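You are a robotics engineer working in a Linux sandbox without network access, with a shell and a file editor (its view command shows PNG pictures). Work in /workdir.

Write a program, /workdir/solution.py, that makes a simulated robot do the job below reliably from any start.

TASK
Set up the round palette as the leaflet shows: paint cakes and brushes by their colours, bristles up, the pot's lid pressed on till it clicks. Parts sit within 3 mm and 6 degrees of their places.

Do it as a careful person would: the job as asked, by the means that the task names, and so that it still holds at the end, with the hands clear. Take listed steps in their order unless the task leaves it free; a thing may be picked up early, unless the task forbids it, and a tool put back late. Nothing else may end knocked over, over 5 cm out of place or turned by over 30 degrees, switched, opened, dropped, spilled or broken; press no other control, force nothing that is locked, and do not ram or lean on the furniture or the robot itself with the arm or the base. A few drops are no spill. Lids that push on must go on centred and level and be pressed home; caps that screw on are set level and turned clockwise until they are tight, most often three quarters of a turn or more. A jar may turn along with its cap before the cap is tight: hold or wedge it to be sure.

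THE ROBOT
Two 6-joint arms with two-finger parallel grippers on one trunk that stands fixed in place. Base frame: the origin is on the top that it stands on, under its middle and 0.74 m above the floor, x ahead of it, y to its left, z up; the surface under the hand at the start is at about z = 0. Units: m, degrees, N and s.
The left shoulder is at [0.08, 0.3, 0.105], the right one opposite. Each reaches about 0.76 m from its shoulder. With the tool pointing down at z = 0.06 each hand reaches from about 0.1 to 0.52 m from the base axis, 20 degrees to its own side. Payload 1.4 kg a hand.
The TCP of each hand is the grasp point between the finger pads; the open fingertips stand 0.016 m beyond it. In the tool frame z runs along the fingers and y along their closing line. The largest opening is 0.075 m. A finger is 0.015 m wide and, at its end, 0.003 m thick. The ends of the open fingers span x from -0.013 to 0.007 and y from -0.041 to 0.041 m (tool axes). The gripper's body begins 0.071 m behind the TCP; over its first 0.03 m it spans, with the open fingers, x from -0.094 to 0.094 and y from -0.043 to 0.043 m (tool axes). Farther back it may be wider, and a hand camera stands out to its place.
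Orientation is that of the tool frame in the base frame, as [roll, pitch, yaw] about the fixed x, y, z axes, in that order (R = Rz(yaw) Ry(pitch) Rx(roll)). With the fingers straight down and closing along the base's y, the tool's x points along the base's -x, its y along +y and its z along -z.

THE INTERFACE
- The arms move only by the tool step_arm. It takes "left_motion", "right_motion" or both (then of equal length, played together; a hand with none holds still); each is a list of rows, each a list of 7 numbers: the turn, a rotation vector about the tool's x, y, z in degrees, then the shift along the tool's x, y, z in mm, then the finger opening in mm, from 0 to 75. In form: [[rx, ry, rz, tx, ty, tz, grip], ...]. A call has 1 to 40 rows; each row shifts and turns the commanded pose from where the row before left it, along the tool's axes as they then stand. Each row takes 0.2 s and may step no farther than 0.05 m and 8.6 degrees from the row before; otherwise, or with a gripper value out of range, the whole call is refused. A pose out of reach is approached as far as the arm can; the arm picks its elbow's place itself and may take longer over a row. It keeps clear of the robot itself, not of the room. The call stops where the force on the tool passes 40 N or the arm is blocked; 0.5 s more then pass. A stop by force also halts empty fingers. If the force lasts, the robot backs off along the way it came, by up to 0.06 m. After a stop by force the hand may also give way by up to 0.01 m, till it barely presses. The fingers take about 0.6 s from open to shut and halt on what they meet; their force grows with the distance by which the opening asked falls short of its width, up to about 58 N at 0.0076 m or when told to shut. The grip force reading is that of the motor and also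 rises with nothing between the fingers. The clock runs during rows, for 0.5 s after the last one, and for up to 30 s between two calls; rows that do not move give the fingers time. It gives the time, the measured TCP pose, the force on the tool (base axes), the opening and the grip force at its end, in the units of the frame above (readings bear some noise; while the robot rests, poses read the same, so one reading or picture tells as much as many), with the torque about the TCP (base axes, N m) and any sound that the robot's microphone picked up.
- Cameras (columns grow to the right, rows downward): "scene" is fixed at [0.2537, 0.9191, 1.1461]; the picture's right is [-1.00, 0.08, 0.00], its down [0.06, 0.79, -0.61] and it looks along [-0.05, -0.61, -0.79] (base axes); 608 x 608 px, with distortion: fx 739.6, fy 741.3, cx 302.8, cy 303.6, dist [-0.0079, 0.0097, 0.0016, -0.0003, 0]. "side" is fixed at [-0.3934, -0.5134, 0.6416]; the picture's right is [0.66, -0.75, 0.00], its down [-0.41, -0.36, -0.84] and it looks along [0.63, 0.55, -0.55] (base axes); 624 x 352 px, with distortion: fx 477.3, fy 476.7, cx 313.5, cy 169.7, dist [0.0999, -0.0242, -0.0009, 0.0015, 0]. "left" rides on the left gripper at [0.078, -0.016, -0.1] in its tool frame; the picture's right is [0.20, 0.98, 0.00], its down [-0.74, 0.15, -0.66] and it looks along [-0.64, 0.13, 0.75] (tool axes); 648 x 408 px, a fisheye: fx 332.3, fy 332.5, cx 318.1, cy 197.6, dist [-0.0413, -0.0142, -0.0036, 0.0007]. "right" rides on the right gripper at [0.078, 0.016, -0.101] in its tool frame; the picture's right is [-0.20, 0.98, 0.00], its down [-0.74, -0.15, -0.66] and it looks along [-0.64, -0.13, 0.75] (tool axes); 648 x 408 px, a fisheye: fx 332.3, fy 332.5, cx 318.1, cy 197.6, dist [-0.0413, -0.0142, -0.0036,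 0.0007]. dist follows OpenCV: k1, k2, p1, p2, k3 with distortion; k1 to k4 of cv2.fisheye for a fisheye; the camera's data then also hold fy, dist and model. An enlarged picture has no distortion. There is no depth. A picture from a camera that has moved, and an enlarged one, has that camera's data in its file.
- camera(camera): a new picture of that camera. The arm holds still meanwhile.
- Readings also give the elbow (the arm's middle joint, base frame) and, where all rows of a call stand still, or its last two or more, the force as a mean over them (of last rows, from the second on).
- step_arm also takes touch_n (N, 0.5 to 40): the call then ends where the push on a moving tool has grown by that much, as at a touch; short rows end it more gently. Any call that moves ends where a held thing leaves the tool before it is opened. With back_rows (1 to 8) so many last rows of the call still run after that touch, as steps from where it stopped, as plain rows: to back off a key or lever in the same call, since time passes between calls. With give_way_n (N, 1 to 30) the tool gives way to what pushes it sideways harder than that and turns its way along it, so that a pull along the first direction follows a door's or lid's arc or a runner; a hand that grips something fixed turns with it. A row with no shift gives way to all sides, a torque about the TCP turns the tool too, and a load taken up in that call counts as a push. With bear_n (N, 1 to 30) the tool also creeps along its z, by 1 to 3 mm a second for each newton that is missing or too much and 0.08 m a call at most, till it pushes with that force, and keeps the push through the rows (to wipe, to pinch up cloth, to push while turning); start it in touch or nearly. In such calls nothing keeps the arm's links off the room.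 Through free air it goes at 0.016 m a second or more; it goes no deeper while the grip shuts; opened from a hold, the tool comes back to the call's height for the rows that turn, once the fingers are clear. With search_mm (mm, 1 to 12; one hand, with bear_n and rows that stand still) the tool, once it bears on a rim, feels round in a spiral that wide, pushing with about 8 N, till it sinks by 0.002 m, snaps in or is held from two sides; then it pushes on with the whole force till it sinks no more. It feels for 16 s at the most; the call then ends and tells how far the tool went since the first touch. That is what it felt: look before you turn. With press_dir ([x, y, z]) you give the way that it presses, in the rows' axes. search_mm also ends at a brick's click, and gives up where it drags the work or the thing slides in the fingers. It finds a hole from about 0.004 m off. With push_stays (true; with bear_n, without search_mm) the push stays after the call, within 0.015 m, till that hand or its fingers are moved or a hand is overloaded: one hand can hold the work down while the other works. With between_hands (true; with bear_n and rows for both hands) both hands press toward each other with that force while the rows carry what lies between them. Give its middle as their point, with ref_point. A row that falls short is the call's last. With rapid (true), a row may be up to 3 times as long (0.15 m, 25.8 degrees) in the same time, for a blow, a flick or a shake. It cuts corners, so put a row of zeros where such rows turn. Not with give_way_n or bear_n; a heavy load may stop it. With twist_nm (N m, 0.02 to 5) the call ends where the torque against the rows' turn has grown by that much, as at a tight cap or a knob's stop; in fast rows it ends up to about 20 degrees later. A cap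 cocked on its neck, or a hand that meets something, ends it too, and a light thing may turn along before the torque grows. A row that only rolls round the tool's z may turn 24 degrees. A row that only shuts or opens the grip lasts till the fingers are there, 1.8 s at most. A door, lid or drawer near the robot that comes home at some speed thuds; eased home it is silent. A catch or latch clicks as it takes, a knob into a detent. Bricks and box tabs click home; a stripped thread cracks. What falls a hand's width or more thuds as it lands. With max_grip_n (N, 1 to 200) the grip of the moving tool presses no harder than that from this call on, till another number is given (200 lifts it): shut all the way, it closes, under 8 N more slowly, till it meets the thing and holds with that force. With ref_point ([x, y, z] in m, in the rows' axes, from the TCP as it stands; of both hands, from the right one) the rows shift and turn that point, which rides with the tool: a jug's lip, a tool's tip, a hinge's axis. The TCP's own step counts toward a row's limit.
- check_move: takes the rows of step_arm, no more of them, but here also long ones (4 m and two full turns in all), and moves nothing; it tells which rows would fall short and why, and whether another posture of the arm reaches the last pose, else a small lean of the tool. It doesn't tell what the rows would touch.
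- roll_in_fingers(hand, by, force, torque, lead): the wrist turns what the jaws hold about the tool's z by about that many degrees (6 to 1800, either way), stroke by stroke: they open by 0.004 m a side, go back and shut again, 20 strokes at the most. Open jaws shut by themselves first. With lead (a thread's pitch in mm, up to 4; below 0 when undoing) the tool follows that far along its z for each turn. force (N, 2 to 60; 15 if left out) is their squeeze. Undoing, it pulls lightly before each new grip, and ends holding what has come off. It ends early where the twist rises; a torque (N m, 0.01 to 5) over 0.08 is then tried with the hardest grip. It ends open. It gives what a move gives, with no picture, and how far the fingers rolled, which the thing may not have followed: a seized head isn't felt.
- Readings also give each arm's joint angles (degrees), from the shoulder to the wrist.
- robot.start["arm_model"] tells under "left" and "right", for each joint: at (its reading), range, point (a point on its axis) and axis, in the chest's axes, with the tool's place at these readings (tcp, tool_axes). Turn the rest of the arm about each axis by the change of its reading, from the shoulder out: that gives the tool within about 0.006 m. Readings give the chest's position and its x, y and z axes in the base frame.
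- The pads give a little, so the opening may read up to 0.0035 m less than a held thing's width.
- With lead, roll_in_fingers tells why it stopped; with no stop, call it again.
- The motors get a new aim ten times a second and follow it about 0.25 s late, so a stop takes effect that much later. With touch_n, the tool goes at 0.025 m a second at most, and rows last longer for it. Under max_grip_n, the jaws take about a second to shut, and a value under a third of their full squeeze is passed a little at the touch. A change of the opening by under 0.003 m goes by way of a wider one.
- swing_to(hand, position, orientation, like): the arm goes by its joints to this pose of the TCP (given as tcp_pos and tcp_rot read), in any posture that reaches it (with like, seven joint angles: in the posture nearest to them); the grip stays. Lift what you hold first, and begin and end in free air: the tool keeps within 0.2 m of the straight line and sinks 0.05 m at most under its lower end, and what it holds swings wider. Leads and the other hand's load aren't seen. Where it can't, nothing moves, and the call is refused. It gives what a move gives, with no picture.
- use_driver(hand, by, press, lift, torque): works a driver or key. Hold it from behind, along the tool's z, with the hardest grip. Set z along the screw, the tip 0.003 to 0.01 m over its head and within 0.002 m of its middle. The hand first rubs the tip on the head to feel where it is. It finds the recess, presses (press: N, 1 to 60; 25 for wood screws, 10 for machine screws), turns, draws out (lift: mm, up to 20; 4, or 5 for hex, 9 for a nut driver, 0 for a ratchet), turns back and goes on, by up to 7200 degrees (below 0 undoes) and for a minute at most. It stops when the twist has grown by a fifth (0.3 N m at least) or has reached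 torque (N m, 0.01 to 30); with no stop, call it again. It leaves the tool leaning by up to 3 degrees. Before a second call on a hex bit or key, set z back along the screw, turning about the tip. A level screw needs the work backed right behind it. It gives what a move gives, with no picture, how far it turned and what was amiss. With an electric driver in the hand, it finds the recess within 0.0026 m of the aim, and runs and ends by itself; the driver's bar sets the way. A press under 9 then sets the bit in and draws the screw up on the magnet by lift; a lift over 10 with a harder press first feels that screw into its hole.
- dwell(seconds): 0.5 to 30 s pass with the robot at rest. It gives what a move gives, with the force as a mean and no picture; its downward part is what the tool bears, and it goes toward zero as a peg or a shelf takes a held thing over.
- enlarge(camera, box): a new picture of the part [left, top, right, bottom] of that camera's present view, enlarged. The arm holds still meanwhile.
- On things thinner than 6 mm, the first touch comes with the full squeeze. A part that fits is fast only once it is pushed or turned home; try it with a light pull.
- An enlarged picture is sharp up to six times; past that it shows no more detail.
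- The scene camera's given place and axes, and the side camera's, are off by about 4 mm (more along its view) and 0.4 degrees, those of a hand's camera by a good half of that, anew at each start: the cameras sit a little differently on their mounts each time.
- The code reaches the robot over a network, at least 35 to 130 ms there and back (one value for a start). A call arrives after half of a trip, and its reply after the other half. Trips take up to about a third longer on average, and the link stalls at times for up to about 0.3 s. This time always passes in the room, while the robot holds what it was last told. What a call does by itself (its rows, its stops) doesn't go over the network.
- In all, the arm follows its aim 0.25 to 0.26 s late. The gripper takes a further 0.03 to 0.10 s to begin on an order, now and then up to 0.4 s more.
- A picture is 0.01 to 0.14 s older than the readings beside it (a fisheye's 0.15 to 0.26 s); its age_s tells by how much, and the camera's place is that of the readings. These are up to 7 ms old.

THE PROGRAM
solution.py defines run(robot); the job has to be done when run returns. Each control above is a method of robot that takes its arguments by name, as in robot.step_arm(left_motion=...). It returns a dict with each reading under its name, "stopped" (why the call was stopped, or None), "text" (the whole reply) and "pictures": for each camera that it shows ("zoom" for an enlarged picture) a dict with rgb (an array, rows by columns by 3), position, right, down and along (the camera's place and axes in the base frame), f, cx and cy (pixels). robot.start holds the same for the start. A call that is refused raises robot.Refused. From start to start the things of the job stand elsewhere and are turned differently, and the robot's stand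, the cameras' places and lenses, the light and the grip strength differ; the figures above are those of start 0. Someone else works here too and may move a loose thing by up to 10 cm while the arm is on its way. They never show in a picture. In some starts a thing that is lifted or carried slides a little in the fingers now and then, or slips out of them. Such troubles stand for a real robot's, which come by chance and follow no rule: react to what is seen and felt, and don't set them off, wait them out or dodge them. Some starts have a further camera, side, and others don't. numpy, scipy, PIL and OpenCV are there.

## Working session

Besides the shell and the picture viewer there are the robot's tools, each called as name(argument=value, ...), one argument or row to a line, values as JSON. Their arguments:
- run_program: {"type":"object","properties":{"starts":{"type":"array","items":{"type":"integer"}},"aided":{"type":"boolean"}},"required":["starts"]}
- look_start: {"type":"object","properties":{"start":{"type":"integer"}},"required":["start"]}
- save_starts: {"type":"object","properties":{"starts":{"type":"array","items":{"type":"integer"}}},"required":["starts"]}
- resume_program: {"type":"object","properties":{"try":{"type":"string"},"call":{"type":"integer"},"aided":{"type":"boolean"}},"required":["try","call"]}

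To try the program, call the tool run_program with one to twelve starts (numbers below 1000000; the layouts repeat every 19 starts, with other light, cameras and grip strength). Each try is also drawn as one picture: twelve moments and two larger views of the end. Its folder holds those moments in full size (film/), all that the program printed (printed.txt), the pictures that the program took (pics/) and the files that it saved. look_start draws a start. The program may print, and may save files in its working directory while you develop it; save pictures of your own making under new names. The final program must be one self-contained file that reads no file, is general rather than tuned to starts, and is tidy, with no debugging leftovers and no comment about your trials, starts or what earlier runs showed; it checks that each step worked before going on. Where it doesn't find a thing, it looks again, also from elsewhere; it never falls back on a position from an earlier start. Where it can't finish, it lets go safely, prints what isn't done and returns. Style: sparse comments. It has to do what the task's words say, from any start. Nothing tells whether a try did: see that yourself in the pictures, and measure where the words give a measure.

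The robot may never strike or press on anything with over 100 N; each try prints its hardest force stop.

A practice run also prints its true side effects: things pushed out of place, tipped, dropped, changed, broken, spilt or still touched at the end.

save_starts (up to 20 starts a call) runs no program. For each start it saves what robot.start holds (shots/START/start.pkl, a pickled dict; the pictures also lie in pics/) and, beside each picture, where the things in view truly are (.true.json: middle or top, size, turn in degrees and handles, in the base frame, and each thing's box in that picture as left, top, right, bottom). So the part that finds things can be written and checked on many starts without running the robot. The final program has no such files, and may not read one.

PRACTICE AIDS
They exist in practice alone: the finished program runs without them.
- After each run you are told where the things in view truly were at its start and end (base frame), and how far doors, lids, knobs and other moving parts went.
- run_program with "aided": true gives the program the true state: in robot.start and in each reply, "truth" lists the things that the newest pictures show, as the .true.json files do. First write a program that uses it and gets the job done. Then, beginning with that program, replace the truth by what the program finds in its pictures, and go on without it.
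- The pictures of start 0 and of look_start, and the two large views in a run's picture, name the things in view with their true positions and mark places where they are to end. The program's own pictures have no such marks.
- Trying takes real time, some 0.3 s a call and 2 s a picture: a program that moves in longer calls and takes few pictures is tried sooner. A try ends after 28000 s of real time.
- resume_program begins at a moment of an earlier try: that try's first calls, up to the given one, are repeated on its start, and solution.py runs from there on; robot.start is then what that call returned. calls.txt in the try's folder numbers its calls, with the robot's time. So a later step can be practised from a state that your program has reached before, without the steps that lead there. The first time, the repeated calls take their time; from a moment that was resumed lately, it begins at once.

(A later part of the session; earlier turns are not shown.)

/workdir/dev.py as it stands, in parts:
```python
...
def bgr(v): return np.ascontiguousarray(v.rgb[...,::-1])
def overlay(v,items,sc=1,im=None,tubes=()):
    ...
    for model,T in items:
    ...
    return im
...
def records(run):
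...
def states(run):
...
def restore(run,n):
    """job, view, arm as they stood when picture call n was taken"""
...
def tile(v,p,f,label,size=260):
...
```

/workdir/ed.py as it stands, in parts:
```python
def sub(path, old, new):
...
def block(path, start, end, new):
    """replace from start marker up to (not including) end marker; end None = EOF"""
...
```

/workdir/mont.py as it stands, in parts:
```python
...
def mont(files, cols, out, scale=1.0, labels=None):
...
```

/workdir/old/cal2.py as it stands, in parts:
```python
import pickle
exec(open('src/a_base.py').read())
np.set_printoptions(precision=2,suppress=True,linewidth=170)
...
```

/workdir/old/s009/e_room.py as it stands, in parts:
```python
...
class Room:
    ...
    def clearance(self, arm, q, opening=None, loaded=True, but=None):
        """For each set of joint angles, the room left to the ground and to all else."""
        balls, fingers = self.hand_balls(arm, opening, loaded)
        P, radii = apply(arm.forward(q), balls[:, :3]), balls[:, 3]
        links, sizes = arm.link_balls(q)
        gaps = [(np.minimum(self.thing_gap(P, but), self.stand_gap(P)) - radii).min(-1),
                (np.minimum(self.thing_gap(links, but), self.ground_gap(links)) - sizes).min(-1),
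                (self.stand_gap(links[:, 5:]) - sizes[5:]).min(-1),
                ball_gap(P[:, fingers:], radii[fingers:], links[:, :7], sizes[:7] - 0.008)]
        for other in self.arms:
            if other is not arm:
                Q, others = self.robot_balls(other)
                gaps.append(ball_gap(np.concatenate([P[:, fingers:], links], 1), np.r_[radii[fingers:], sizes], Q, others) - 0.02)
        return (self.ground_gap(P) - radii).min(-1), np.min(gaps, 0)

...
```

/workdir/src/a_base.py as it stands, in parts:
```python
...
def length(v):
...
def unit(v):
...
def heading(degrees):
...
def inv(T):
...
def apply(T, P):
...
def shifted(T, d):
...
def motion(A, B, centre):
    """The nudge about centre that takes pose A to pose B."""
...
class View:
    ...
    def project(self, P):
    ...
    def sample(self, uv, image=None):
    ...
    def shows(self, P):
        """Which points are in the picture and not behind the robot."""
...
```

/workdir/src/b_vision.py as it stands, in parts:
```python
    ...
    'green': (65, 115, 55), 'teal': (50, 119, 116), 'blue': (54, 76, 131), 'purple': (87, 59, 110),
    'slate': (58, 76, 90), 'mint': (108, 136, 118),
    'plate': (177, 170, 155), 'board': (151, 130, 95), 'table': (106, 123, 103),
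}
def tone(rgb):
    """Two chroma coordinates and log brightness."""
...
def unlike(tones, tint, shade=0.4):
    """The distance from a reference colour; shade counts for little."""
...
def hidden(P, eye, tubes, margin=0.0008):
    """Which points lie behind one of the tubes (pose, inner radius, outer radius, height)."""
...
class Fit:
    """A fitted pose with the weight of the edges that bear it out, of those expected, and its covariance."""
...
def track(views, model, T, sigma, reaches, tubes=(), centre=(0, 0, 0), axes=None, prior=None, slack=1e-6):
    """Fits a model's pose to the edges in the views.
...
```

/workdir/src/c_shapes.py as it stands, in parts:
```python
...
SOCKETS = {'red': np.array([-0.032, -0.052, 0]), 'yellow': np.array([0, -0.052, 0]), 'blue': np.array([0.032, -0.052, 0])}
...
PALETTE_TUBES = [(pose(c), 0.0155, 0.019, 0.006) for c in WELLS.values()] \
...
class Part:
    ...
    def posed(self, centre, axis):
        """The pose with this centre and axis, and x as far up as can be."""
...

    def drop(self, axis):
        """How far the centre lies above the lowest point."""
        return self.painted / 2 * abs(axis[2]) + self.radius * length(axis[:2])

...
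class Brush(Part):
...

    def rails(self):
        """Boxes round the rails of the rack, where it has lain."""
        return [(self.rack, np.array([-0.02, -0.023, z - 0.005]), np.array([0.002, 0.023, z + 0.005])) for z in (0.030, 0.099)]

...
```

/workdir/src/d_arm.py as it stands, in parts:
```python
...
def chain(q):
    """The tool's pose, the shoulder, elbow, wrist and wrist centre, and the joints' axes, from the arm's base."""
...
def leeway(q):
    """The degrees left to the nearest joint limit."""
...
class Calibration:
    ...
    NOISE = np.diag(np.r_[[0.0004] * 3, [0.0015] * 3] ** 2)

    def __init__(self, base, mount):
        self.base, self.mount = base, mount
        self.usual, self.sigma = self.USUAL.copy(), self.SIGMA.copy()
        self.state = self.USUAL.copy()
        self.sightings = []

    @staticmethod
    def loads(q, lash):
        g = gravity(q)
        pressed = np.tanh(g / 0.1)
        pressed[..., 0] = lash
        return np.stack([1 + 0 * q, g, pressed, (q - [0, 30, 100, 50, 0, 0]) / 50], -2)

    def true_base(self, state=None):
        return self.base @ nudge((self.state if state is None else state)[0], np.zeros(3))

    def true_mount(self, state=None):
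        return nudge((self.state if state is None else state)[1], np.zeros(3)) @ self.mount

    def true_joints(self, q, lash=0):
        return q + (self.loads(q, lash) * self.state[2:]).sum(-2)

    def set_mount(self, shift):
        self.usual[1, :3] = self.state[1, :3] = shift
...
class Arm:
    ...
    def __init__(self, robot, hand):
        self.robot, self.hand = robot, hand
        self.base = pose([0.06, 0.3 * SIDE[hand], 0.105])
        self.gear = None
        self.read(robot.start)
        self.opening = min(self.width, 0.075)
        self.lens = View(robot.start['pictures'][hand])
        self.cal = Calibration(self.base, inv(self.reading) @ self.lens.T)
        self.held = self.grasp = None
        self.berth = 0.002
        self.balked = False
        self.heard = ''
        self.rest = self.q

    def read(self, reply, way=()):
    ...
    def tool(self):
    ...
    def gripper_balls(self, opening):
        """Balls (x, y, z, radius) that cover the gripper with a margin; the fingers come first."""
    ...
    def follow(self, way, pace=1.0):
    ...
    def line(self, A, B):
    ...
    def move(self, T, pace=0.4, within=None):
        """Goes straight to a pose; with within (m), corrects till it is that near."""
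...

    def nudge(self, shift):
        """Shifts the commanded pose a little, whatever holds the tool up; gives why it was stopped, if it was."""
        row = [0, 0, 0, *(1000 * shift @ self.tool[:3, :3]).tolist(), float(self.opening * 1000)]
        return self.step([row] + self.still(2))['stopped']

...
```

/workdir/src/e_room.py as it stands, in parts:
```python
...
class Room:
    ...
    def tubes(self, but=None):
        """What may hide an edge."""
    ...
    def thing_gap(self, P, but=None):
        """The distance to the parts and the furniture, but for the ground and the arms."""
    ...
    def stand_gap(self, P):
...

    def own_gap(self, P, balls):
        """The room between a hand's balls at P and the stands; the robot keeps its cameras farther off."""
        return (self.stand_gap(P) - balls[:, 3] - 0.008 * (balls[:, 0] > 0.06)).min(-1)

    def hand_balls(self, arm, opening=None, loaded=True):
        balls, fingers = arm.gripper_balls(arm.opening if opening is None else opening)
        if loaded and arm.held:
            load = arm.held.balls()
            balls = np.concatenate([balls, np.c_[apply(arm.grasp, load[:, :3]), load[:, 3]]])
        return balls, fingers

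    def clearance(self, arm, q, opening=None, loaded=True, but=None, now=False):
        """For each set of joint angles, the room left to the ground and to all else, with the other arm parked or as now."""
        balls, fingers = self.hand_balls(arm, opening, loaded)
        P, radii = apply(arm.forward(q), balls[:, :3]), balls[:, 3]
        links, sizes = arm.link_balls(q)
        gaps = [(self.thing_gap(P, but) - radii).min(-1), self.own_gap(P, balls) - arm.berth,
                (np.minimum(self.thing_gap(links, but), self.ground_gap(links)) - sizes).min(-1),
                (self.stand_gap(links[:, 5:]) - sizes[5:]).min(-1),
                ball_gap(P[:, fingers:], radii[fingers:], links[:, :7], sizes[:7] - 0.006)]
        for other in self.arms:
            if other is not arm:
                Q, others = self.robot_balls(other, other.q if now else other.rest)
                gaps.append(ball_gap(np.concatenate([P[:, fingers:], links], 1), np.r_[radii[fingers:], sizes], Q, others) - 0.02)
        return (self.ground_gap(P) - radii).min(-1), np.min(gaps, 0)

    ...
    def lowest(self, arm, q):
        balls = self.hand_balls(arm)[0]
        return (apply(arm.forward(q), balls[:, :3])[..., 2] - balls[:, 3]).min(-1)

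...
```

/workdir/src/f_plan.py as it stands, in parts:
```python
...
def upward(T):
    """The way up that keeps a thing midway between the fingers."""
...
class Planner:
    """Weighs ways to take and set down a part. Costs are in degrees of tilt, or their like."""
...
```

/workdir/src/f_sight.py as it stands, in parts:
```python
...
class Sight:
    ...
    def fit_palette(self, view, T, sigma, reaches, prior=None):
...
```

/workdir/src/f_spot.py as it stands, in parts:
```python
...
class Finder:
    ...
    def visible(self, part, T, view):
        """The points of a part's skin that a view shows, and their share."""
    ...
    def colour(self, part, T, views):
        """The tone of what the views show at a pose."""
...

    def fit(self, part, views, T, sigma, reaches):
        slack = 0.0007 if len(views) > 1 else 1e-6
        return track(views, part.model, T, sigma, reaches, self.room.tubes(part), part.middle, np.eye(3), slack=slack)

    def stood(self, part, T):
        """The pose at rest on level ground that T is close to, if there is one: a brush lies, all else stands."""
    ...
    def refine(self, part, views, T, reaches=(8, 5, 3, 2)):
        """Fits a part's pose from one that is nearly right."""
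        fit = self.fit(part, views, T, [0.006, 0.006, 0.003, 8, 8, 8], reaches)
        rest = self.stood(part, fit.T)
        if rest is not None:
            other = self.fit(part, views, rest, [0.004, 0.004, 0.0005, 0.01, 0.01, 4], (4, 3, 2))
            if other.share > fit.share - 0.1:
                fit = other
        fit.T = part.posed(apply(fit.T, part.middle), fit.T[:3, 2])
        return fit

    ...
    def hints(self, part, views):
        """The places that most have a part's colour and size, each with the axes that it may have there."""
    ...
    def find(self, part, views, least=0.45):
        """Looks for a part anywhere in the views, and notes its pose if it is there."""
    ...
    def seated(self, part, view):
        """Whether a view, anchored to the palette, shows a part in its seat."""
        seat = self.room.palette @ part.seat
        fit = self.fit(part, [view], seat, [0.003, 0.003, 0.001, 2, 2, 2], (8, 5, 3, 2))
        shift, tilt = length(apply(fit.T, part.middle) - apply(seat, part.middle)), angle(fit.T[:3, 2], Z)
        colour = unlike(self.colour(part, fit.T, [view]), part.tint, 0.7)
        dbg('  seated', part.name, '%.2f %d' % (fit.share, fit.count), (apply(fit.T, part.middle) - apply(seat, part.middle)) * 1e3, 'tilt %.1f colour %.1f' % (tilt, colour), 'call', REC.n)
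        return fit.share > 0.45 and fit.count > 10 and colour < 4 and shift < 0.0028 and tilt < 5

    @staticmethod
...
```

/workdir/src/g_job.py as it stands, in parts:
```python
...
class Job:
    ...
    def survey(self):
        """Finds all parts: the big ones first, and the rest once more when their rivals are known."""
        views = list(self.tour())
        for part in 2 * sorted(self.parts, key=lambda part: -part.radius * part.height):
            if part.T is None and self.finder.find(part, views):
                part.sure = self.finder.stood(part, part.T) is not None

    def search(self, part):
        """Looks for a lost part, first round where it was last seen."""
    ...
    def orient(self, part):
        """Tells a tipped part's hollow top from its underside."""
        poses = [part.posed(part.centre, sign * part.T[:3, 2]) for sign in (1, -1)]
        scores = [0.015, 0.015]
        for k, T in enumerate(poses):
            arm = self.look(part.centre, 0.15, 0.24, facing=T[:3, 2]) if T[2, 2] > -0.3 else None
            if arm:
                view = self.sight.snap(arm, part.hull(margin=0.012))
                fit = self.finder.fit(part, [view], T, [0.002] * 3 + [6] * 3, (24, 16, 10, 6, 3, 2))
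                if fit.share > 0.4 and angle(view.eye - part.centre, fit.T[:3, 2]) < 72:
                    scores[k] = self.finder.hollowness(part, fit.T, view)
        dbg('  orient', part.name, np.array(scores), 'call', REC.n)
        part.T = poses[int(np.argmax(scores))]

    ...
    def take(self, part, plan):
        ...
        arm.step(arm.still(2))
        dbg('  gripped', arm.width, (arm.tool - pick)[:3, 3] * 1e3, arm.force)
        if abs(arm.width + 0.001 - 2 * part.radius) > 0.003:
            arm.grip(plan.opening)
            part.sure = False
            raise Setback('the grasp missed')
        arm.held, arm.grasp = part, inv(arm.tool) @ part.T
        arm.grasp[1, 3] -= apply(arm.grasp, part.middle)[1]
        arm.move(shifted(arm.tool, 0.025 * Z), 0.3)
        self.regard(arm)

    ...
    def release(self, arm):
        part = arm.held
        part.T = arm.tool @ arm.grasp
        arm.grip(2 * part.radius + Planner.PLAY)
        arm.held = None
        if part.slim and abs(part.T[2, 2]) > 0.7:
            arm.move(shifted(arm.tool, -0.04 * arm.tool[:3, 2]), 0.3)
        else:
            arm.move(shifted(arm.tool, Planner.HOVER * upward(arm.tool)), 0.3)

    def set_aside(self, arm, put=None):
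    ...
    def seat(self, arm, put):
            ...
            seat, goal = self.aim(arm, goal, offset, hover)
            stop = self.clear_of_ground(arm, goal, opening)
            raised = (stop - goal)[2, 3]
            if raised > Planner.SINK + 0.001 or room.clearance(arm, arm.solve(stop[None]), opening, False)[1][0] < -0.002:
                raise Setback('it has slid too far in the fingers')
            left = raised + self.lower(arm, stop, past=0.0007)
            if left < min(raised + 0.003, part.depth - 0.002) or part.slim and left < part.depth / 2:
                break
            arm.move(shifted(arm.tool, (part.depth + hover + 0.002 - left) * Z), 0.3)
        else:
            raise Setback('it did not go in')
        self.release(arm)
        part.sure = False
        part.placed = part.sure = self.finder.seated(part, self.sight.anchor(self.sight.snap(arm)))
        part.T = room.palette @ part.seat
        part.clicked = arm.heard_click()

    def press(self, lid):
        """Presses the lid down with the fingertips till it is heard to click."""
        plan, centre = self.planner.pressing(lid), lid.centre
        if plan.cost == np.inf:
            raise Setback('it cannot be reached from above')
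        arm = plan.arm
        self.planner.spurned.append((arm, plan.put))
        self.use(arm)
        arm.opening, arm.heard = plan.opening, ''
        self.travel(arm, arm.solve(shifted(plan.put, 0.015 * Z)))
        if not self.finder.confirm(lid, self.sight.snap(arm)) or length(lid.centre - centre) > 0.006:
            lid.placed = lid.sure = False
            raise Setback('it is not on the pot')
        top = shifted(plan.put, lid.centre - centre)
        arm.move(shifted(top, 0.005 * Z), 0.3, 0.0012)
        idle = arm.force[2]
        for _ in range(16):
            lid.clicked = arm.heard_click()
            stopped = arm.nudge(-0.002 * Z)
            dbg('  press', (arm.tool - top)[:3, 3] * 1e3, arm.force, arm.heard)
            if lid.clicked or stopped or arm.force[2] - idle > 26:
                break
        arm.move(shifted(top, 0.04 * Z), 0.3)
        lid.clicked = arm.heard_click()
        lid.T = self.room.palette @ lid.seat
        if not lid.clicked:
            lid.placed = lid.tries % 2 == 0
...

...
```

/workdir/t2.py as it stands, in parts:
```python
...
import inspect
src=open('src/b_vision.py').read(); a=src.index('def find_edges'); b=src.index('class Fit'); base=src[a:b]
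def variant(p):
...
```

View /workdir/v/a.png

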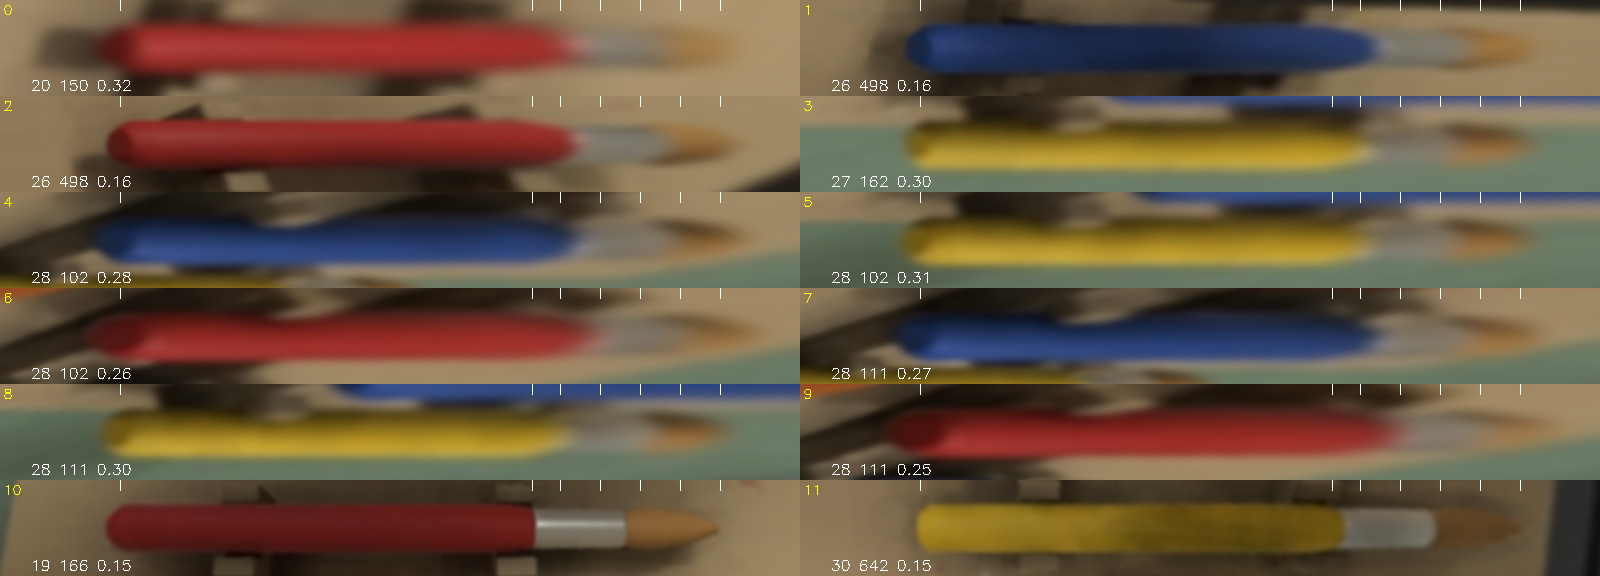

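```bash
cd /workdir && cat > e1.py <<'EOF'
from ed import *
sub('a_base',"""    'slate': (58, 76, 90), 'mint': (108, 136, 118),
""","""    'slate': (58, 76, 90), 'mint': (108, 136, 118), 'steel': (136, 127, 114), 'hair': (135, 100, 56),
""") if "'slate': (58" in open('src/a_base.py').read() else sub('b_vision',"""    'slate': (58, 76, 90), 'mint': (108, 136, 118),
""","""    'slate': (58, 76, 90), 'mint': (108, 136, 118), 'steel': (136, 127, 114), 'hair': (135, 100, 56),
""")
sub('c_shapes','''    def rails(self):
''','''    @staticmethod
    def head(eye):
        """Points on the ferrule and on the bristles that face the eye, with their colours."""
        out = 0.004 * unit(eye * [1, 1, 0] + 1e-9)
        return [(out + np.outer(np.linspace(a, b, 5), Z), tint) for a, b, tint in ((0.109, 0.121, 'steel'), (0.131, 0.139, 'hair'))]

    def rails(self):
''')
sub('c_shapes','''    def drop(self, axis):
''','''    def flipped(self, T):
        return self.posed(apply(T, self.middle), -T[:3, 2])

    def drop(self, axis):
''')
sub('f_spot','''    def fit(self, part, views, T, sigma, reaches):
''','''    def baldness(self, brush, T, views):
        """How unlike a ferrule and bristles the head of a brush at a pose looks."""
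        offs = []
        for view in views:
            for P, tint in brush.head(apply(inv(T), view.eye)):
                P = apply(T, P)
                P = P[view.shows(P) & ~hidden(P, view.eye, self.room.tubes(brush))]
                if len(P) > 2:
                    offs.append(min(np.median(unlike(tone(view.sample(view.project(P))), tint, 1.2)), 4))
        return np.mean(offs) if offs else 1.5

    def fit(self, part, views, T, sigma, reaches):
''')
sub('f_spot','''        fit = self.fit(part, views, T, [0.006, 0.006, 0.003, 8, 8, 8], reaches)
''','''        fit = self.fit(part, views, T, [0.006, 0.006, 0.007 if part.slim else 0.003, 8, 8, 8], reaches)
        if part.slim and self.baldness(part, part.flipped(fit.T), views) < self.baldness(part, fit.T, views):
            fit = self.fit(part, views, part.flipped(fit.T), [0.006, 0.006, 0.003, 8, 8, 8], reaches)
''')
sub('f_spot','''        return fit.share > 0.45 and fit.count > 10 and colour < 4 and shift < 0.0028 and tilt < 5
''','''        bald = part.slim and self.baldness(part, fit.T, [view]) > 2
        return fit.share > 0.45 and fit.count > 10 and colour < 4 and shift < 0.0028 and tilt < 5 and not bald
''')
sub('g_job','''                part.sure = self.finder.stood(part, part.T) is not None

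''','''                part.sure = not part.slim and self.finder.stood(part, part.T) is not None

''')
sub('g_job','''        poses = [part.posed(part.centre, sign * part.T[:3, 2]) for sign in (1, -1)]
''','''        poses = [part.T, part.flipped(part.T)]
''')
# lifts
sub('d_arm','''    def nudge(self, shift):
''','''    def retreat(self, shift):
        """Goes straight by a shift, or by as much of it as the joints allow."""
        way = self.line(self.tool, shifted(self.tool, shift))
        way = way[np.cumprod(leeway(way) > -3) > 0]
        if len(way):
            self.follow(way, 0.3)

    def nudge(self, shift):
''')
sub('g_job',"arm.move(shifted(arm.tool, 0.025 * Z), 0.3)","arm.retreat(0.025 * Z)")
sub('g_job','''        if part.slim and abs(part.T[2, 2]) > 0.7:
            arm.move(shifted(arm.tool, -0.04 * arm.tool[:3, 2]), 0.3)
        else:
            arm.move(shifted(arm.tool, Planner.HOVER * upward(arm.tool)), 0.3)
''','''        standing = part.slim and abs(part.T[2, 2]) > 0.7
        arm.retreat(-0.04 * arm.tool[:3, 2] if standing else Planner.HOVER * upward(arm.tool))
''')
sub('g_job',"arm.move(shifted(arm.tool, (part.depth + hover + 0.002 - left) * Z), 0.3)","arm.retreat((part.depth + hover + 0.002 - left) * Z)")
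sub('g_job',"arm.move(shifted(top, 0.04 * Z), 0.3)","arm.retreat(0.03 * Z)")
sub('g_job',"                arm.move(shifted(arm.tool, Planner.HOVER * upward(arm.tool)), 0.3)","                arm.retreat(Planner.HOVER * upward(arm.tool))")
# own base
block('e_room','    def own_gap(self, P, balls):','    def hand_balls(','''    @staticmethod
    def own_gap(q, balls):
        """The room between a hand and its arm's foot and shoulder, as the robot itself reckons it."""
        P = apply(chain(q)[0], balls[:, :3])
        wing = (0.038 - 0.5 * P[..., 2]).clip(0)
        foot = np.maximum(np.hypot(P[..., 0], (np.abs(P[..., 1]) - wing).clip(0)) - 0.036, P[..., 2] - 0.015)
        shoulder = length(P - (0.011 * heading(q[:, :1]) + 0.013 * Z)) - 0.05
        return (np.minimum(foot, shoulder) - balls[:, 3]).min(-1)

''')
sub('e_room','''        gaps = [(self.thing_gap(P, but) - radii).min(-1), self.own_gap(P, balls) - arm.berth,
''','''        gaps = [(np.minimum(self.thing_gap(P, but), self.stand_gap(P)) - radii).min(-1),
                0.6 * self.own_gap(q, arm.gripper_balls(opening)[0]) - arm.berth,
''')
sub('e_room','''        balls, fingers = self.hand_balls(arm, opening, loaded)
        P, radii''','''        opening = arm.opening if opening is None else opening
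        balls, fingers = self.hand_balls(arm, opening, loaded)
        P, radii''')
sub('e_room','''    def hand_balls(self, arm, opening=None, loaded=True):
        balls, fingers = arm.gripper_balls(arm.opening if opening is None else opening)
''','''    @staticmethod
    def hand_balls(arm, opening, loaded=True):
        balls, fingers = arm.gripper_balls(opening)
''')
sub('e_room',"balls = self.hand_balls(arm)[0]","balls = self.hand_balls(arm, arm.opening)[0]")
sub('d_arm',"self.berth = 0.002","self.berth = 0.0")
EOF
python3 e1.py; cat world.py | head -60
```

```text
import sys; sys.path.insert(0,'/workdir')
from off import *
def world(k):
    robot=Stub(shot(k)); parts=sum(kit(),[])
    room=Room([Arm(robot,h) for h in('right','left')],parts)
    room.palette=pose([.315,.008+OY[k],FLOOR]); room.board=pose([.333,.008+OY[k],.012])
    truth=json.load(open(glob.glob(f'shots/{k}/pics/*scene*.true.json')[0]))['things']
    tr=dict(zip(NAMES,truth))
    for p in parts:
        t=tr.get(p.name)
        if t is None or t['name'].split()[-1]!=p.name.split()[-1]: continue
        c=np.array(t['centre'])
        if p.slim: p.T=p.posed(c-.0225*X,X); continue
        ax=Z
        if t['tilt']:
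            out=-X if c[0]<.2 else Y
            ax=unit(Z*np.cos(np.radians(t['tilt']))+out*np.sin(np.radians(t['tilt'])))
        p.T=p.posed(c,ax)
    for a in room.arms: a.q=a.rest=room.TUCKED+np.eye(6)[0]*60*SIDE[a.hand]
    return room
if __name__=='__main__':
  for k in map(int,sys.argv[1:]):
    room=world(k); pl=Planner(room)
    for p in room.parts:
        if p.T is None: continue
        t=time.time(); P=pl.plan(p); t=time.time()-t
        if P.cost<35: pass
        elif np.isfinite(P.cost):
            print(k,'%-13s'%p.name,(p.centre*1e3).round(),'tilt %2d'%angle(p.T[:3,2],Z),P.arm.hand,'' if P.final else 'STAGE %s'%(P.put[:3,3]*1e3).round(),'op %d'%(P.opening*1e3),'cost %3d'%P.cost,'pick tilt %2d put tilt %2d'%(angle(P.pick[:3,2],-Z),angle(P.put[:3,2],-Z)),P.arm.solve(P.pick).round(),P.arm.solve(P.put).round(),'%.1fs'%t)
        else: print(k,'%-13s'%p.name,(p.centre*1e3).round(),'tilt %2d'%angle(p.T[:3,2],Z),'NONE')
        p.T=room.palette@p.seat
```

```bash
cd /workdir && (python3 world.py 0 4 5 6 8 10 11 17 > v/w1.txt &  python3 world.py 1 2 3 7 9 12 13 14 15 16 18 > v/w2.txt; wait); cat v/w1.txt v/w2.txt | grep -v brush | cut -c1-150 | awk '{for(i=1;i<=NF;i++) if($i=="cost" && $(i+1)>70) print} /NONE/'; cat v/w1.txt v/w2.txt | grep brush | grep -E "NONE|STAGE" | cut -c1-130
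```

```text
0 brown cake    [161. 257.  14.] tilt 34 left STAGE [211. 479.  31.] op 44 cost 109 pick tilt 19 put tilt 29 [-12.  -2. 136.  66.   4. -12.] [ 80.   0
4 pink cake     [154. 338.  15.] tilt 90 left STAGE [220.  77.  37.] op 44 cost 363 pick tilt 26 put tilt 29 [ 26.   3. 136.  67.   9.  31.] [-80.   9
5 orange cake   [ 153. -436.   15.] tilt 90 right STAGE [ 110. -522.   22.] op 44 cost 108 pick tilt 36 put tilt 29 [-80. -30. 152.  50. -35. -77.] [-
8 purple cake   [264. 265.  15.] tilt 90 left STAGE [225.  84.  29.] op 44 cost  90 pick tilt 36 put tilt 42 [ 27.   8. 136.  54.  32. -58.] [-36.  -5
11 purple cake   [277. 266.  15.] tilt 90 left STAGE [205. -26.  29.] op 44 cost  93 pick tilt 36 put tilt 42 [ 25.  11. 133.  54.  32. -60.] [-56.   
17 pink cake     [162. 266.  15.] tilt 37 left STAGE [222.  88.  43.] op 44 cost 127 pick tilt 22 put tilt 29 [ -9.   1. 135.  67.   4.  -9.] [-79.   
3 black cake    [161. 348.  14.] tilt 34 left STAGE [212. 478.  32.] op 44 cost 139 pick tilt 32 put tilt 29 [ 19.  13. 128.  72.  -1.  12.] [ 80.   0
7 orange cake   [ 163. -308.   15.] tilt 38 right STAGE [ 112. -532.   32.] op 44 cost 168 pick tilt 34 put tilt 29 [-10.  13. 129.  72.  -4.  -5.] [-
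13 red cake      [ 161. -390.   14.] tilt 32 right STAGE [ 111. -532.   30.] op 44 cost  95 pick tilt 14 put tilt 29 [-26.  -5. 136.  62.   7. -25.] [
14 black cake    [156. 114.  15.] tilt 90 left STAGE [204. 120.  33.] op 44 cost 102 pick tilt 42 put tilt 29 [-87. -14. 144.  46. -42. -85.] [-20.  -
```

```bash
cd /workdir && for s in "20 grey.cake.it.is.nowhere" "21 blue.brush.the.palette" "24 dish.it.is.not.held" ; do set -- $s; echo "--- $1"; grep -B14 -A6 -E "SETBACK $2" runs/012_start$1/dev.log | python3 -c "
import sys,re
for l in sys.stdin:
    l=re.sub(r'np.float64|array','',l); l=re.sub(r'(-?\d+\.\d{3,})',lambda m:('%.3f' if abs(float(m[1]))<.7 and ('found' in l or 'examine' in l or 'held' in l or 'gripped' in l) else '%.1f')%float(m[1]),l); print(re.sub(r'\[ ','[',re.sub(r' +',' ',l)).rstrip()[:150])"; done
```

```text
--- 20
unfound grey cake (([0.331, 0.044, 0.031]), 'tilt 91') ['0.45'] 1
unfound grey cake False [] 1
unfound grey cake False [] 1
unfound grey cake (([0.224, -0.168, 0.033]), 'tilt 46') ['0.48'] 1
unfound grey cake False [] 1
unfound grey cake (([0.227, -0.176, 0.034]), 'tilt 48') ['0.43'] 1
unfound grey cake False [] 1
unfound grey cake False [] 1
unfound grey cake (([0.373, -0.080, 0.040]), 'tilt 71') ['0.08', '0.24', '0.44'] 1
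unfound grey cake (([0.272, -0.309, 0.032]), 'tilt 40') ['0.31'] 1
unfound grey cake (([0.272 , -0.311 , 0.031]), 'tilt 55') ['0.24', '0.34'] 1
unfound grey cake False [] 1
unfound grey cake False [] 1
unfound grey cake (([0.379, -0.292, 0.023]), 'tilt 28') ['-0.20', '0.04', '-0.65', '-0.10'] 14
SETBACK grey cake it is nowhere to be seen call 387
unfound grey cake False [] 1
unfound grey cake False [] 1
unfound grey cake (([0.196, -0.219, 0.036]), 'tilt 66') ['0.12', '0.42'] 1
unfound grey cake (([0.338, 0.049, 0.021]), 'tilt 89') ['0.43'] 1
unfound grey cake False [] 1
unfound grey cake False [] 1
--- 21
 seated grey cake 0.73 42 [-1.5 -0.3 -0.3] tilt 1.1 colour 0.3 call 423
 seated dish 0.75 67 [-0.5 0.7 -0.2] tilt 1.1 colour 3.0 call 423
===== blue brush call 423 cost 42 ('right', True, 0.0, ([-36., 32., 91., 70., 23., -33.]), ([-16., -22., 152., 6., -57., -42.]))
 confirm blue brush 0.93 colour 0.3 [0.4 0.1 0.3] 0.1
 confirm blue brush 0.92 colour 0.3 [-0.8 -0.5 -0.1] 0.2
 lower 10.0 [-0.2 1.4 9.3] [-0.2 -0.8 1. ]
 lower -0.0 [0.2 0.5 -0.8 ] [0. 0.2 0.3]
 gripped 0.011 [-0.505 -0.085 -1.1] [-0.3 -0.2 0. ]
 held 0.92 [-0.131 -0.658 0.668 0.021 -0.14 -0.051] 0.011
 check palette 0.84 86 [-0.1 -0.1 -0.1]
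 held 0.92 [-1.1 0.9 -0.463 -0.006 0.020 0.010] 0.011
 palette 0.25 10 [0.0 -0.3 1.2 -0.0 -0.0 -0.0]
 check palette 0.94 59 [0.1 -0.0 0.0]
 check palette 0.26 17 [34.1 22.8 11.9]
SETBACK blue brush the palette is not in sight call 437
 held 0.93 [0.7 -1.1 0.426 0.021 -0.012 -0.044] 0.011
 lower 11.9 [-0.5 -0.7 11.0] [-0.2 -0.1 0.2]
 lower -0.0 [-0.5 -0.2 0.55 ] [-0.6 -0.1 0.6]
found blue brush (([0.3 , 0.081, 0.018 ]), 'tilt 90') ['0.84'] 1
 examine blue brush 0.88 colour 0.3 [0.299 0.082 0.018] 90.0
===== blue brush call 452 cost 28 ('right', True, 0.0, ([41., 47., 72., 66., -33., 78.]), ([31., -26., 147., 16., 41., 34.]))
--- 24
 seated black cake 0.98 35 [0.2 -0.5 0.0 ] tilt 0.2 colour 0.4 call 412
 seated brown cake 0.97 37 [0.1 0.4 -0.0] tilt 0.4 colour 0.3 call 412
 palette 0.93 220 [-0.1 0.3 0.1 -0.0 -0.0 0.0 ]
 examine dish 0.79 colour 1.4 [0.154 0.173 0.015] 20.0
===== dish call 417 cost 24 ('right', True, 0.1, ([81., 48., 55., 74., 21., 83.]), ([29., 8., 114., 59., 1., -1.]))
 confirm dish 0.80 colour 0.9 [2.2 0.1 0.6] 0.3
 confirm dish 0.77 colour 0.9 [-0.9 0.4 0.2] 0.5
 lower 9.1 [0.0 0.4 9.2] [-0.5 2.2 0. ]
 lower -0.0 [1.3 1.9 1.6] [-0.7 -2.6 0.2]
 gripped 0.041 [0.373 -0.647 -0.8] [-0.2 -2. -0.1]
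 held 0.70 [0.670 -0.499 -0.698 0.030 -0.519 0.002] 0.041
 check palette 0.53 76 [-0.2 0.3 -0.1]
 check palette 0.92 217 [-0.1 0.0 0.0]
 held 0.34 [1.6 0.496 -3.7 0.083 -1.1 0.004] 0.041
SETBACK dish it is not held properly call 434
 held 0.43 [1.1 1.2 -1.3 0.055 -0.8 0.001] 0.041
 lower 12.2 [0.53 0.3 12.2] [1.2 1.3 1. ]
 lower 3.2 [-0.6 0.3 4.8] [-0.6 0.1 0.8]
 lower -0.0 [-0.6 0.2 -0.2] [-0.7 -1.4 1.5]
found dish (([0.217, 0.013 , 0.021]), 'tilt 0') ['0.47', '0.48'] 1
===== dish call 444 cost 6 ('right', True, 0.1, ([69., 18., 103., 59., 1., -92.]), ([20., -1., 124., 59., 1., 89.]))
```

```bash
cd /workdir && grep -n -E "grey cake" runs/012_start20/dev.log | grep -v "unfound" | cut -c1-170 | head -20; grep -c "unfound grey" runs/012_start20/dev.log; python3 - <<'EOF'
from dev import *
L=records('012_start20')
prev=None
for n,(nm,k,r) in enumerate(L):
    if isinstance(r,dict) and r.get('truth') and len(r['truth'])>=16:
        c=r['truth'][10]; s=(tuple(np.round(c['centre'],3)),c['tilt'])
        if s!=prev: print(n,c['name'],s); prev=s
EOF
python3 pics.py 012_start21 434-437 2 0.7; cp v/a.png v/b.png;  python3 pics.py 012_start24 419-434 3 0.8
```

```text
274:SETBACK grey cake it is nowhere to be seen call 387
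282:found grey cake (array([ 0.2993, -0.007 ,  0.0199]), 'tilt 0') ['0.85'] 1
283:  examine grey cake 0.82 colour 0.3 [ 0.2999 -0.0072  0.02  ] 0.0
284:===== grey cake call 406 cost 2 ('right', True, 0.044, array([ 58.,  23.,  96.,  59.,  -1., -88.]), array([ 43.,  -3., 125.,  57.,  -1., -13.]))
285:  confirm grey cake 0.88 colour 0.3 [-0.5118 -0.4837 -0.5798] 0.1
286:  confirm grey cake 0.86 colour 0.4 [-0.5455  0.4868 -0.2472] 0.1
303:  seated grey cake 0.59 23 [-0.7253 -0.2429 -0.0865] tilt 0.2 colour 0.3 call 428
347:  seated grey cake 0.74 28 [-0.3858 -0.2123  0.1466] tilt 0.9 colour 0.1 call 473
407:  seated grey cake 0.66 28 [-0.6984  0.5648  0.1063] tilt 0.5 colour 0.2 call 530
451:  seated grey cake 0.75 28 [-0.4217 -0.2009  0.1515] tilt 0.6 colour 0.1 call 567
537:  seated grey cake 0.77 16 [ 1.3274 -0.3645 -0.0127] tilt 0.2 colour 0.2 call 647
24
0 paint cake ((np.float64(0.296), np.float64(-0.005), np.float64(0.02)), 0)
416 paint cake ((np.float64(0.296), np.float64(-0.005), np.float64(0.044)), 0)
419 paint cake ((np.float64(0.222), np.float64(-0.167), np.float64(0.056)), 1)
421 paint cake ((np.float64(0.223), np.float64(-0.167), np.float64(0.045)), 0)
423 paint cake ((np.float64(0.223), np.float64(-0.167), np.float64(0.043)), 1)
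425 paint cake ((np.float64(0.222), np.float64(-0.167), np.float64(0.033)), 1)
426 paint cake ((np.float64(0.222), np.float64(-0.167), np.float64(0.032)), 0)
[434, 436, 437]
[421, 423, 430, 431, 432, 434]
```

View /workdir/v/a.png

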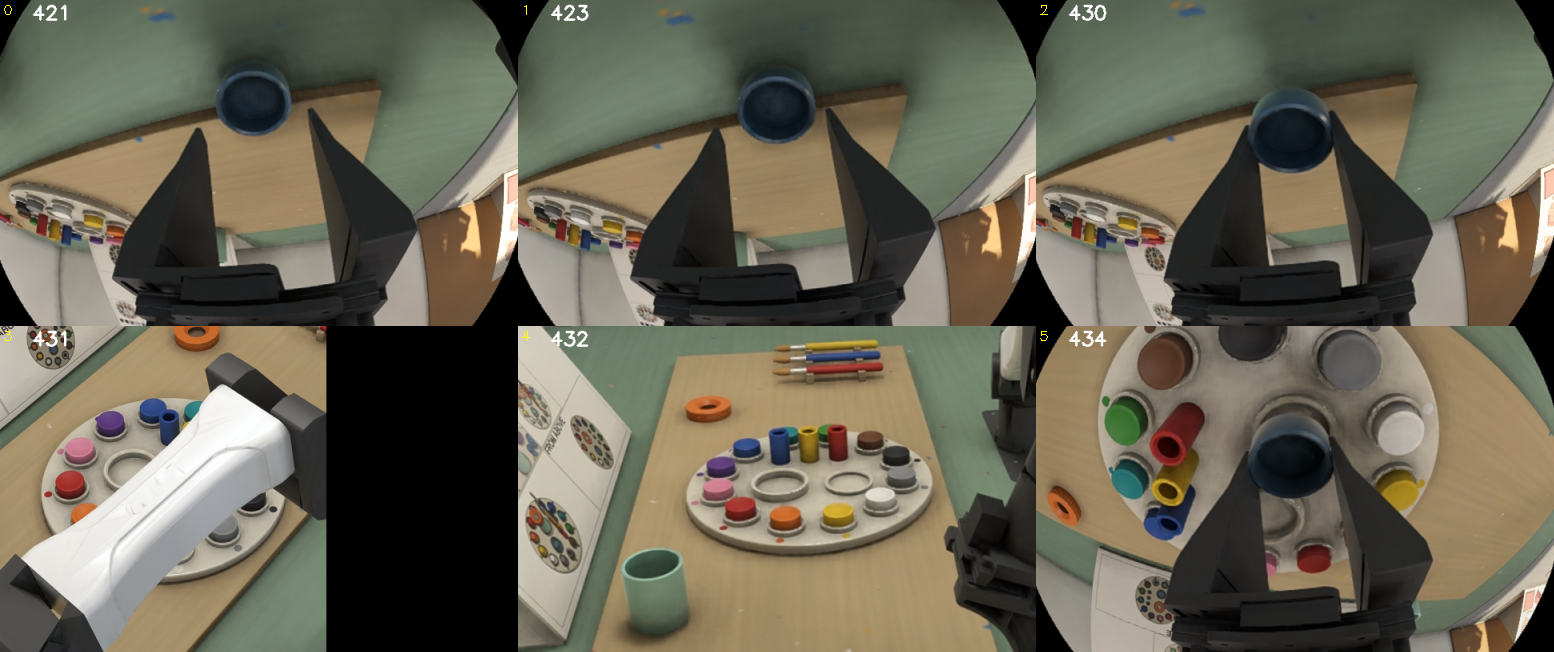

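View /workdir/v/b.png

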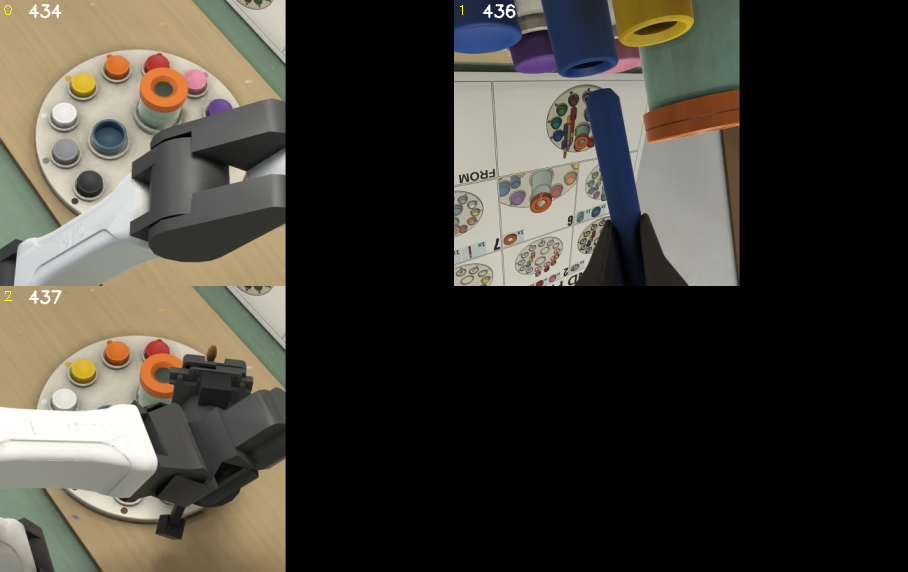

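```bash
cd /workdir && cat > t13.py <<'EOF'
from dev import *
class REC: n=0
ims=[]
job,v,arm=restore('012_start24',434); p=arm.held
tr=arm.tool@arm.grasp
f=track([v],p.model,tr,[.0015,.0015,.0015,.5,1,.5],(12,8,5,3,2),(),apply(inv(arm.grasp),.01*Z),arm.tool[:3,:3])
ims.append(tile(v,p,Fit(tr,0,0,None),'prior',400)); ims.append(tile(v,p,f,'fit',400))
job,v,arm=restore('012_start24',430); p=arm.held; tr=arm.tool@arm.grasp
f=track([v],p.model,tr,[.0015,.0015,.0015,.5,1,.5],(12,8,5,3,2),(),apply(inv(arm.grasp),.01*Z),arm.tool[:3,:3])
ims.append(tile(v,p,f,'fit',400))
job,v,arm=restore('012_start21',436)
print(v.f,v.size,length(v.eye-apply(job.room.palette,SOCKETS['blue'])))
ims.append(cv2.resize(overlay(v,[(palette_model,job.room.palette)],tubes=job.room.tubes()[len(PALETTE_TUBES):]),(400,400)))
for r in((7,4,3,2),(20,12,7,4,3,2)):
    f=job.sight.fit_palette(v,job.room.palette,[.002]*3+[.4]*3,r); print(f.share,f.count,motion(job.room.palette,f.T,job.room.palette[:3,3])*1e3)
mont(ims,4,'v/a.png',1.0)
run='012_start20'; D,L=states(run)
ns=[n for n in D if 355<n<=406]
for n in ns:
    job,v,arm=restore(run,n); p=job.by['grey cake']; p.T=None
    T=p.posed(np.array([.2995,-.007,.02]),Z)
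    vis=job.finder.visible(p,T,v)[1]
    if vis>.5:
        H=list(job.finder.hints(p,[v])); f=job.finder.refine(p,[v],T)
        print(n,D[n]['kind'],'vis %.2f'%vis,'share %.2f %d'%(f.share,f.count),'col %.1f'%unlike(job.finder.colour(p,f.T,[v]),'grey'),job.finder.colour(p,f.T,[v]),[h[0][:2].round(2).tolist() for h in H])
EOF
python3 t13.py
```

```text
[796.9 796.9] [648 648] 0.15367158749561574
0.24571144696548242 10.023919300474489 [ 0.007 -0.289  1.186 -0.791 -0.544 -0.013]
0.9282752134189648 39.607049913192746 [ 1.649 -0.701  1.404 -0.112 -4.801  0.15 ]
358 left vis 0.97 share 0.92 46 col 0.1 [0.001 0.006 4.843] [[0.3, -0.0], [0.26, -0.1]]
364 scene vis 0.97 share 0.00 0 col 2.0 [-0.002  0.004  5.4  ] [[0.33, 0.07], [0.5, -0.27], [0.3, 0.07], [0.32, 0.05]]
365 scene vis 0.97 share 0.15 6 col 2.1 [-0.003  0.003  5.423] [[0.33, 0.07], [0.5, -0.27], [0.55, -0.49], [0.3, 0.07]]
366 scene vis 0.97 share 0.00 0 col 2.0 [-0.002  0.002  5.396] [[0.33, 0.07], [0.2, -0.21], [0.3, 0.07], [0.32, 0.05]]
378 right vis 1.00 share 0.80 48 col 0.2 [0.002 0.009 4.845] [[0.3, -0.01], [0.33, -0.08], [0.37, -0.09]]
392 scene vis 0.95 share 0.15 6 col 2.0 [-0.002  0.004  5.4  ] [[0.33, 0.06], [0.5, -0.27], [0.21, -0.22], [0.3, 0.06]]
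393 scene vis 0.97 share 0.15 6 col 2.1 [-0.003  0.002  5.424] [[0.33, 0.06], [0.5, -0.27], [0.56, -0.49], [0.21, -0.22]]
394 scene vis 0.97 share 0.12 6 col 2.0 [-0.002  0.002  5.394] [[0.33, 0.06], [0.2, -0.21], [0.3, 0.06], [0.32, 0.05]]
402 right vis 1.00 share 0.88 52 col 0.2 [0.002 0.008 4.849] [[0.3, -0.01], [-0.03, -0.06], [0.26, -0.09]]
404 right vis 1.00 share 0.99 54 col 0.3 [0.004 0.009 4.819] [[0.3, -0.01], [0.21, -0.16], [-0.04, -0.06]]
406 right vis 1.00 share 0.92 55 col 0.3 [0.002 0.011 4.814] [[0.3, -0.0], [0.26, -0.09], [0.31, -0.08], [0.21, -0.16]]
```

View /workdir/v/a.png

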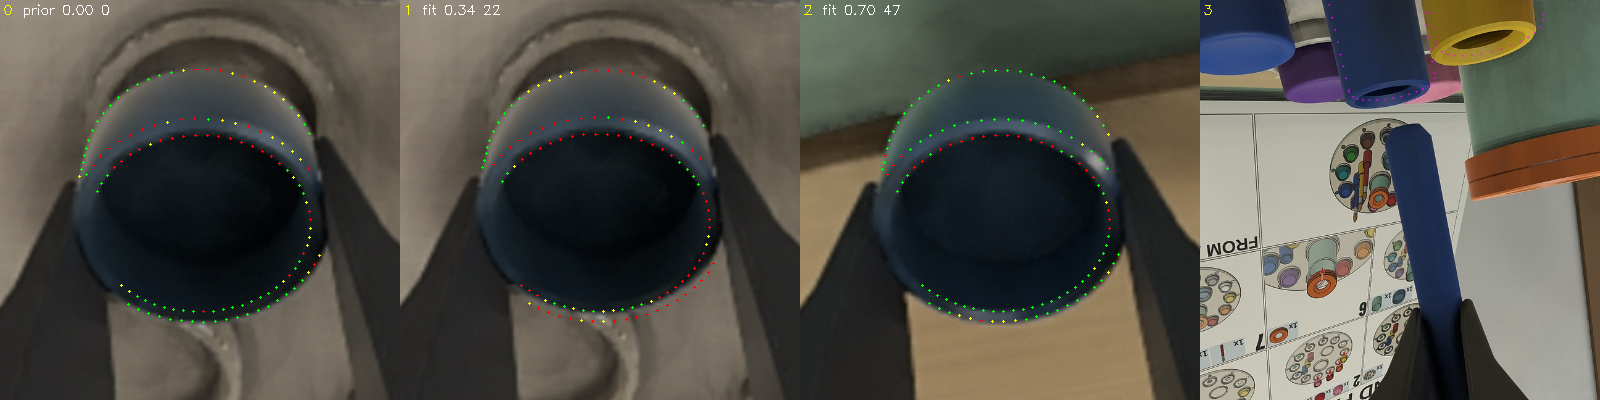

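```bash
cd /workdir && sed -n 258,262p runs/012_start20/dev.log | cut -c1-200; grep -n "grey\|white" runs/012_start20/dev.log | head -8 | cut -c1-200; cat > t14.py <<'EOF'
from dev import *
class REC: n=0
run='012_start20'; ims=[]
for n in (358,378,364):
    job,v,arm=restore(run,n); p=job.by['grey cake']; print(n,p.T,p.last,[(q.name,q.centre) for q in job.parts if q.T is not None and length(q.centre-[.3,0,.02])<.06])
    job.finder.find(p,[v],.6)
    T=p.posed(np.array([.2995,-.007,.02]),Z)
    ims.append(tile(v,p,Fit(T,0,0,None),'prior',400))
mont(ims,4,'v/a.png',1.0)
EOF
python3 t14.py
```

```text
  seated white cake 0.92 34 [0.1183 0.1293 0.084 ] tilt 0.5 colour 0.1 call 358
unfound grey cake False [] 1
unfound grey cake (array([0.3306, 0.0438, 0.0312]), 'tilt 91') ['0.45'] 1
unfound grey cake False [] 1
unfound grey cake False [] 1
15:found white cake (array([0.3003, 0.1251, 0.0202]), 'tilt 0') ['0.79', '0.23', '-0.06'] 11
16:unfound grey cake (array([ 0.2993, -0.0074,  0.0199]), 'tilt 0') ['0.12', '0.04', '-inf'] 11
20:unfound grey cake (array([ 0.3881, -0.1526,  0.0302]), 'tilt 50') ['0.12', '0.04', '0.18'] 11
239:===== white cake call 335 cost 12 ('left', True, 0.044, array([-28.,   8., 116.,  55.,  -1., -89.]), array([-71.,  42.,  65.,  73.,  -1., 108.]))
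240:  confirm white cake 0.72 colour 0.1 [ 0.2963  0.1957 -0.0556] 0.1
241:  confirm white cake 0.74 colour 0.4 [-0.5468 -0.4249 -0.2507] 0.1
258:  seated white cake 0.92 34 [0.1183 0.1293 0.084 ] tilt 0.5 colour 0.1 call 358
259:unfound grey cake False [] 1
358 None None []
unfound grey cake (array([ 0.297, -0.001,  0.015]), 'tilt 78') ['0.30'] 1
378 None None []
unfound grey cake (array([ 0.373, -0.08 ,  0.04 ]), 'tilt 71') ['0.08', '0.24', '0.44'] 1
364 None None []
unfound grey cake (array([0.331, 0.044, 0.031]), 'tilt 91') ['0.45'] 1
```

View /workdir/v/a.png

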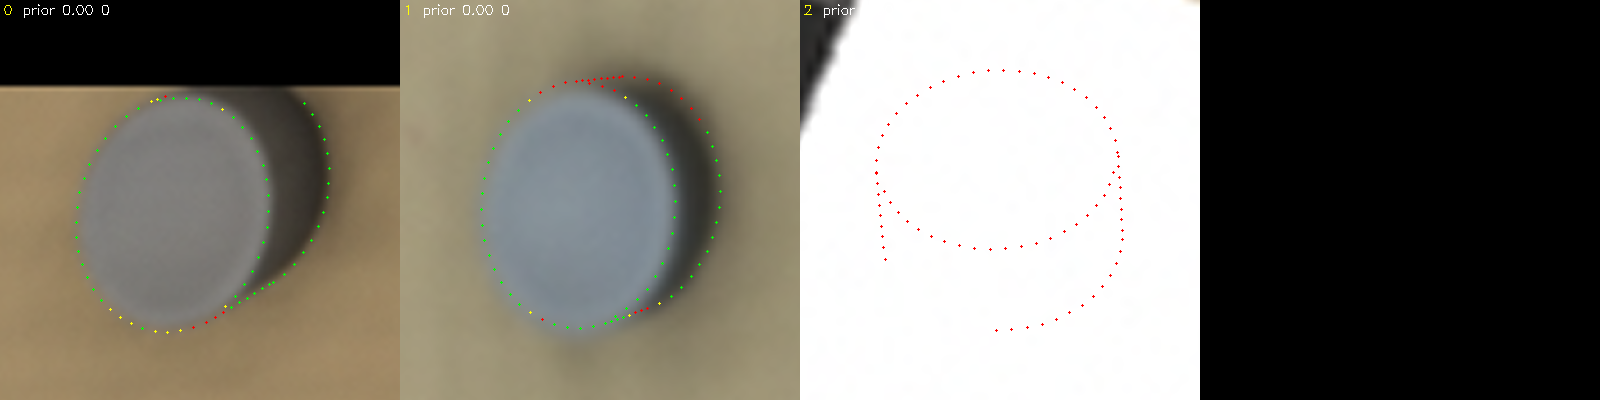

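```bash
cd /workdir && cat > t14.py <<'EOF'
from dev import *
class REC: n=0
ims=[]
for run,n in (('012_start20',364),('012_start24',431),('012_start21',437)):
    job,v,arm=restore(run,n)
    im=bgr(v); e=cv2.Canny(v.free*255,50,100); im[e>0]=(255,0,255); ims.append(cv2.resize(im,(540,540)))
    print([(a.hand,a.q.round(),a.rest) for a in job.arms])
mont(ims,3,'v/a.png',1.0)
EOF
python3 t14.py
```

```text
[('right', array([-60., -15., 105.,  70.,  -0.,   0.]), array([-60., -15., 105.,  70.,   0.,   0.])), ('left', array([ 60., -15., 105.,  70.,   0.,   0.]), array([ 60., -15., 105.,  70.,   0.,   0.]))]
[('right', array([80., 48., 50., 79., 21., 82.]), array([-60., -15., 105.,  70.,   0.,   0.])), ('left', array([ 60., -16., 105.,  70.,  -0.,  -0.]), array([ 60., -15., 105.,  70.,   0.,   0.]))]
[('right', array([-16., -27., 143.,  20., -57., -43.]), array([-60., -15., 105.,  70.,   0.,   0.])), ('left', array([ 60., -15., 105.,  70.,  -0.,  -0.]), array([ 60., -15., 105.,  70.,   0.,   0.]))]
```

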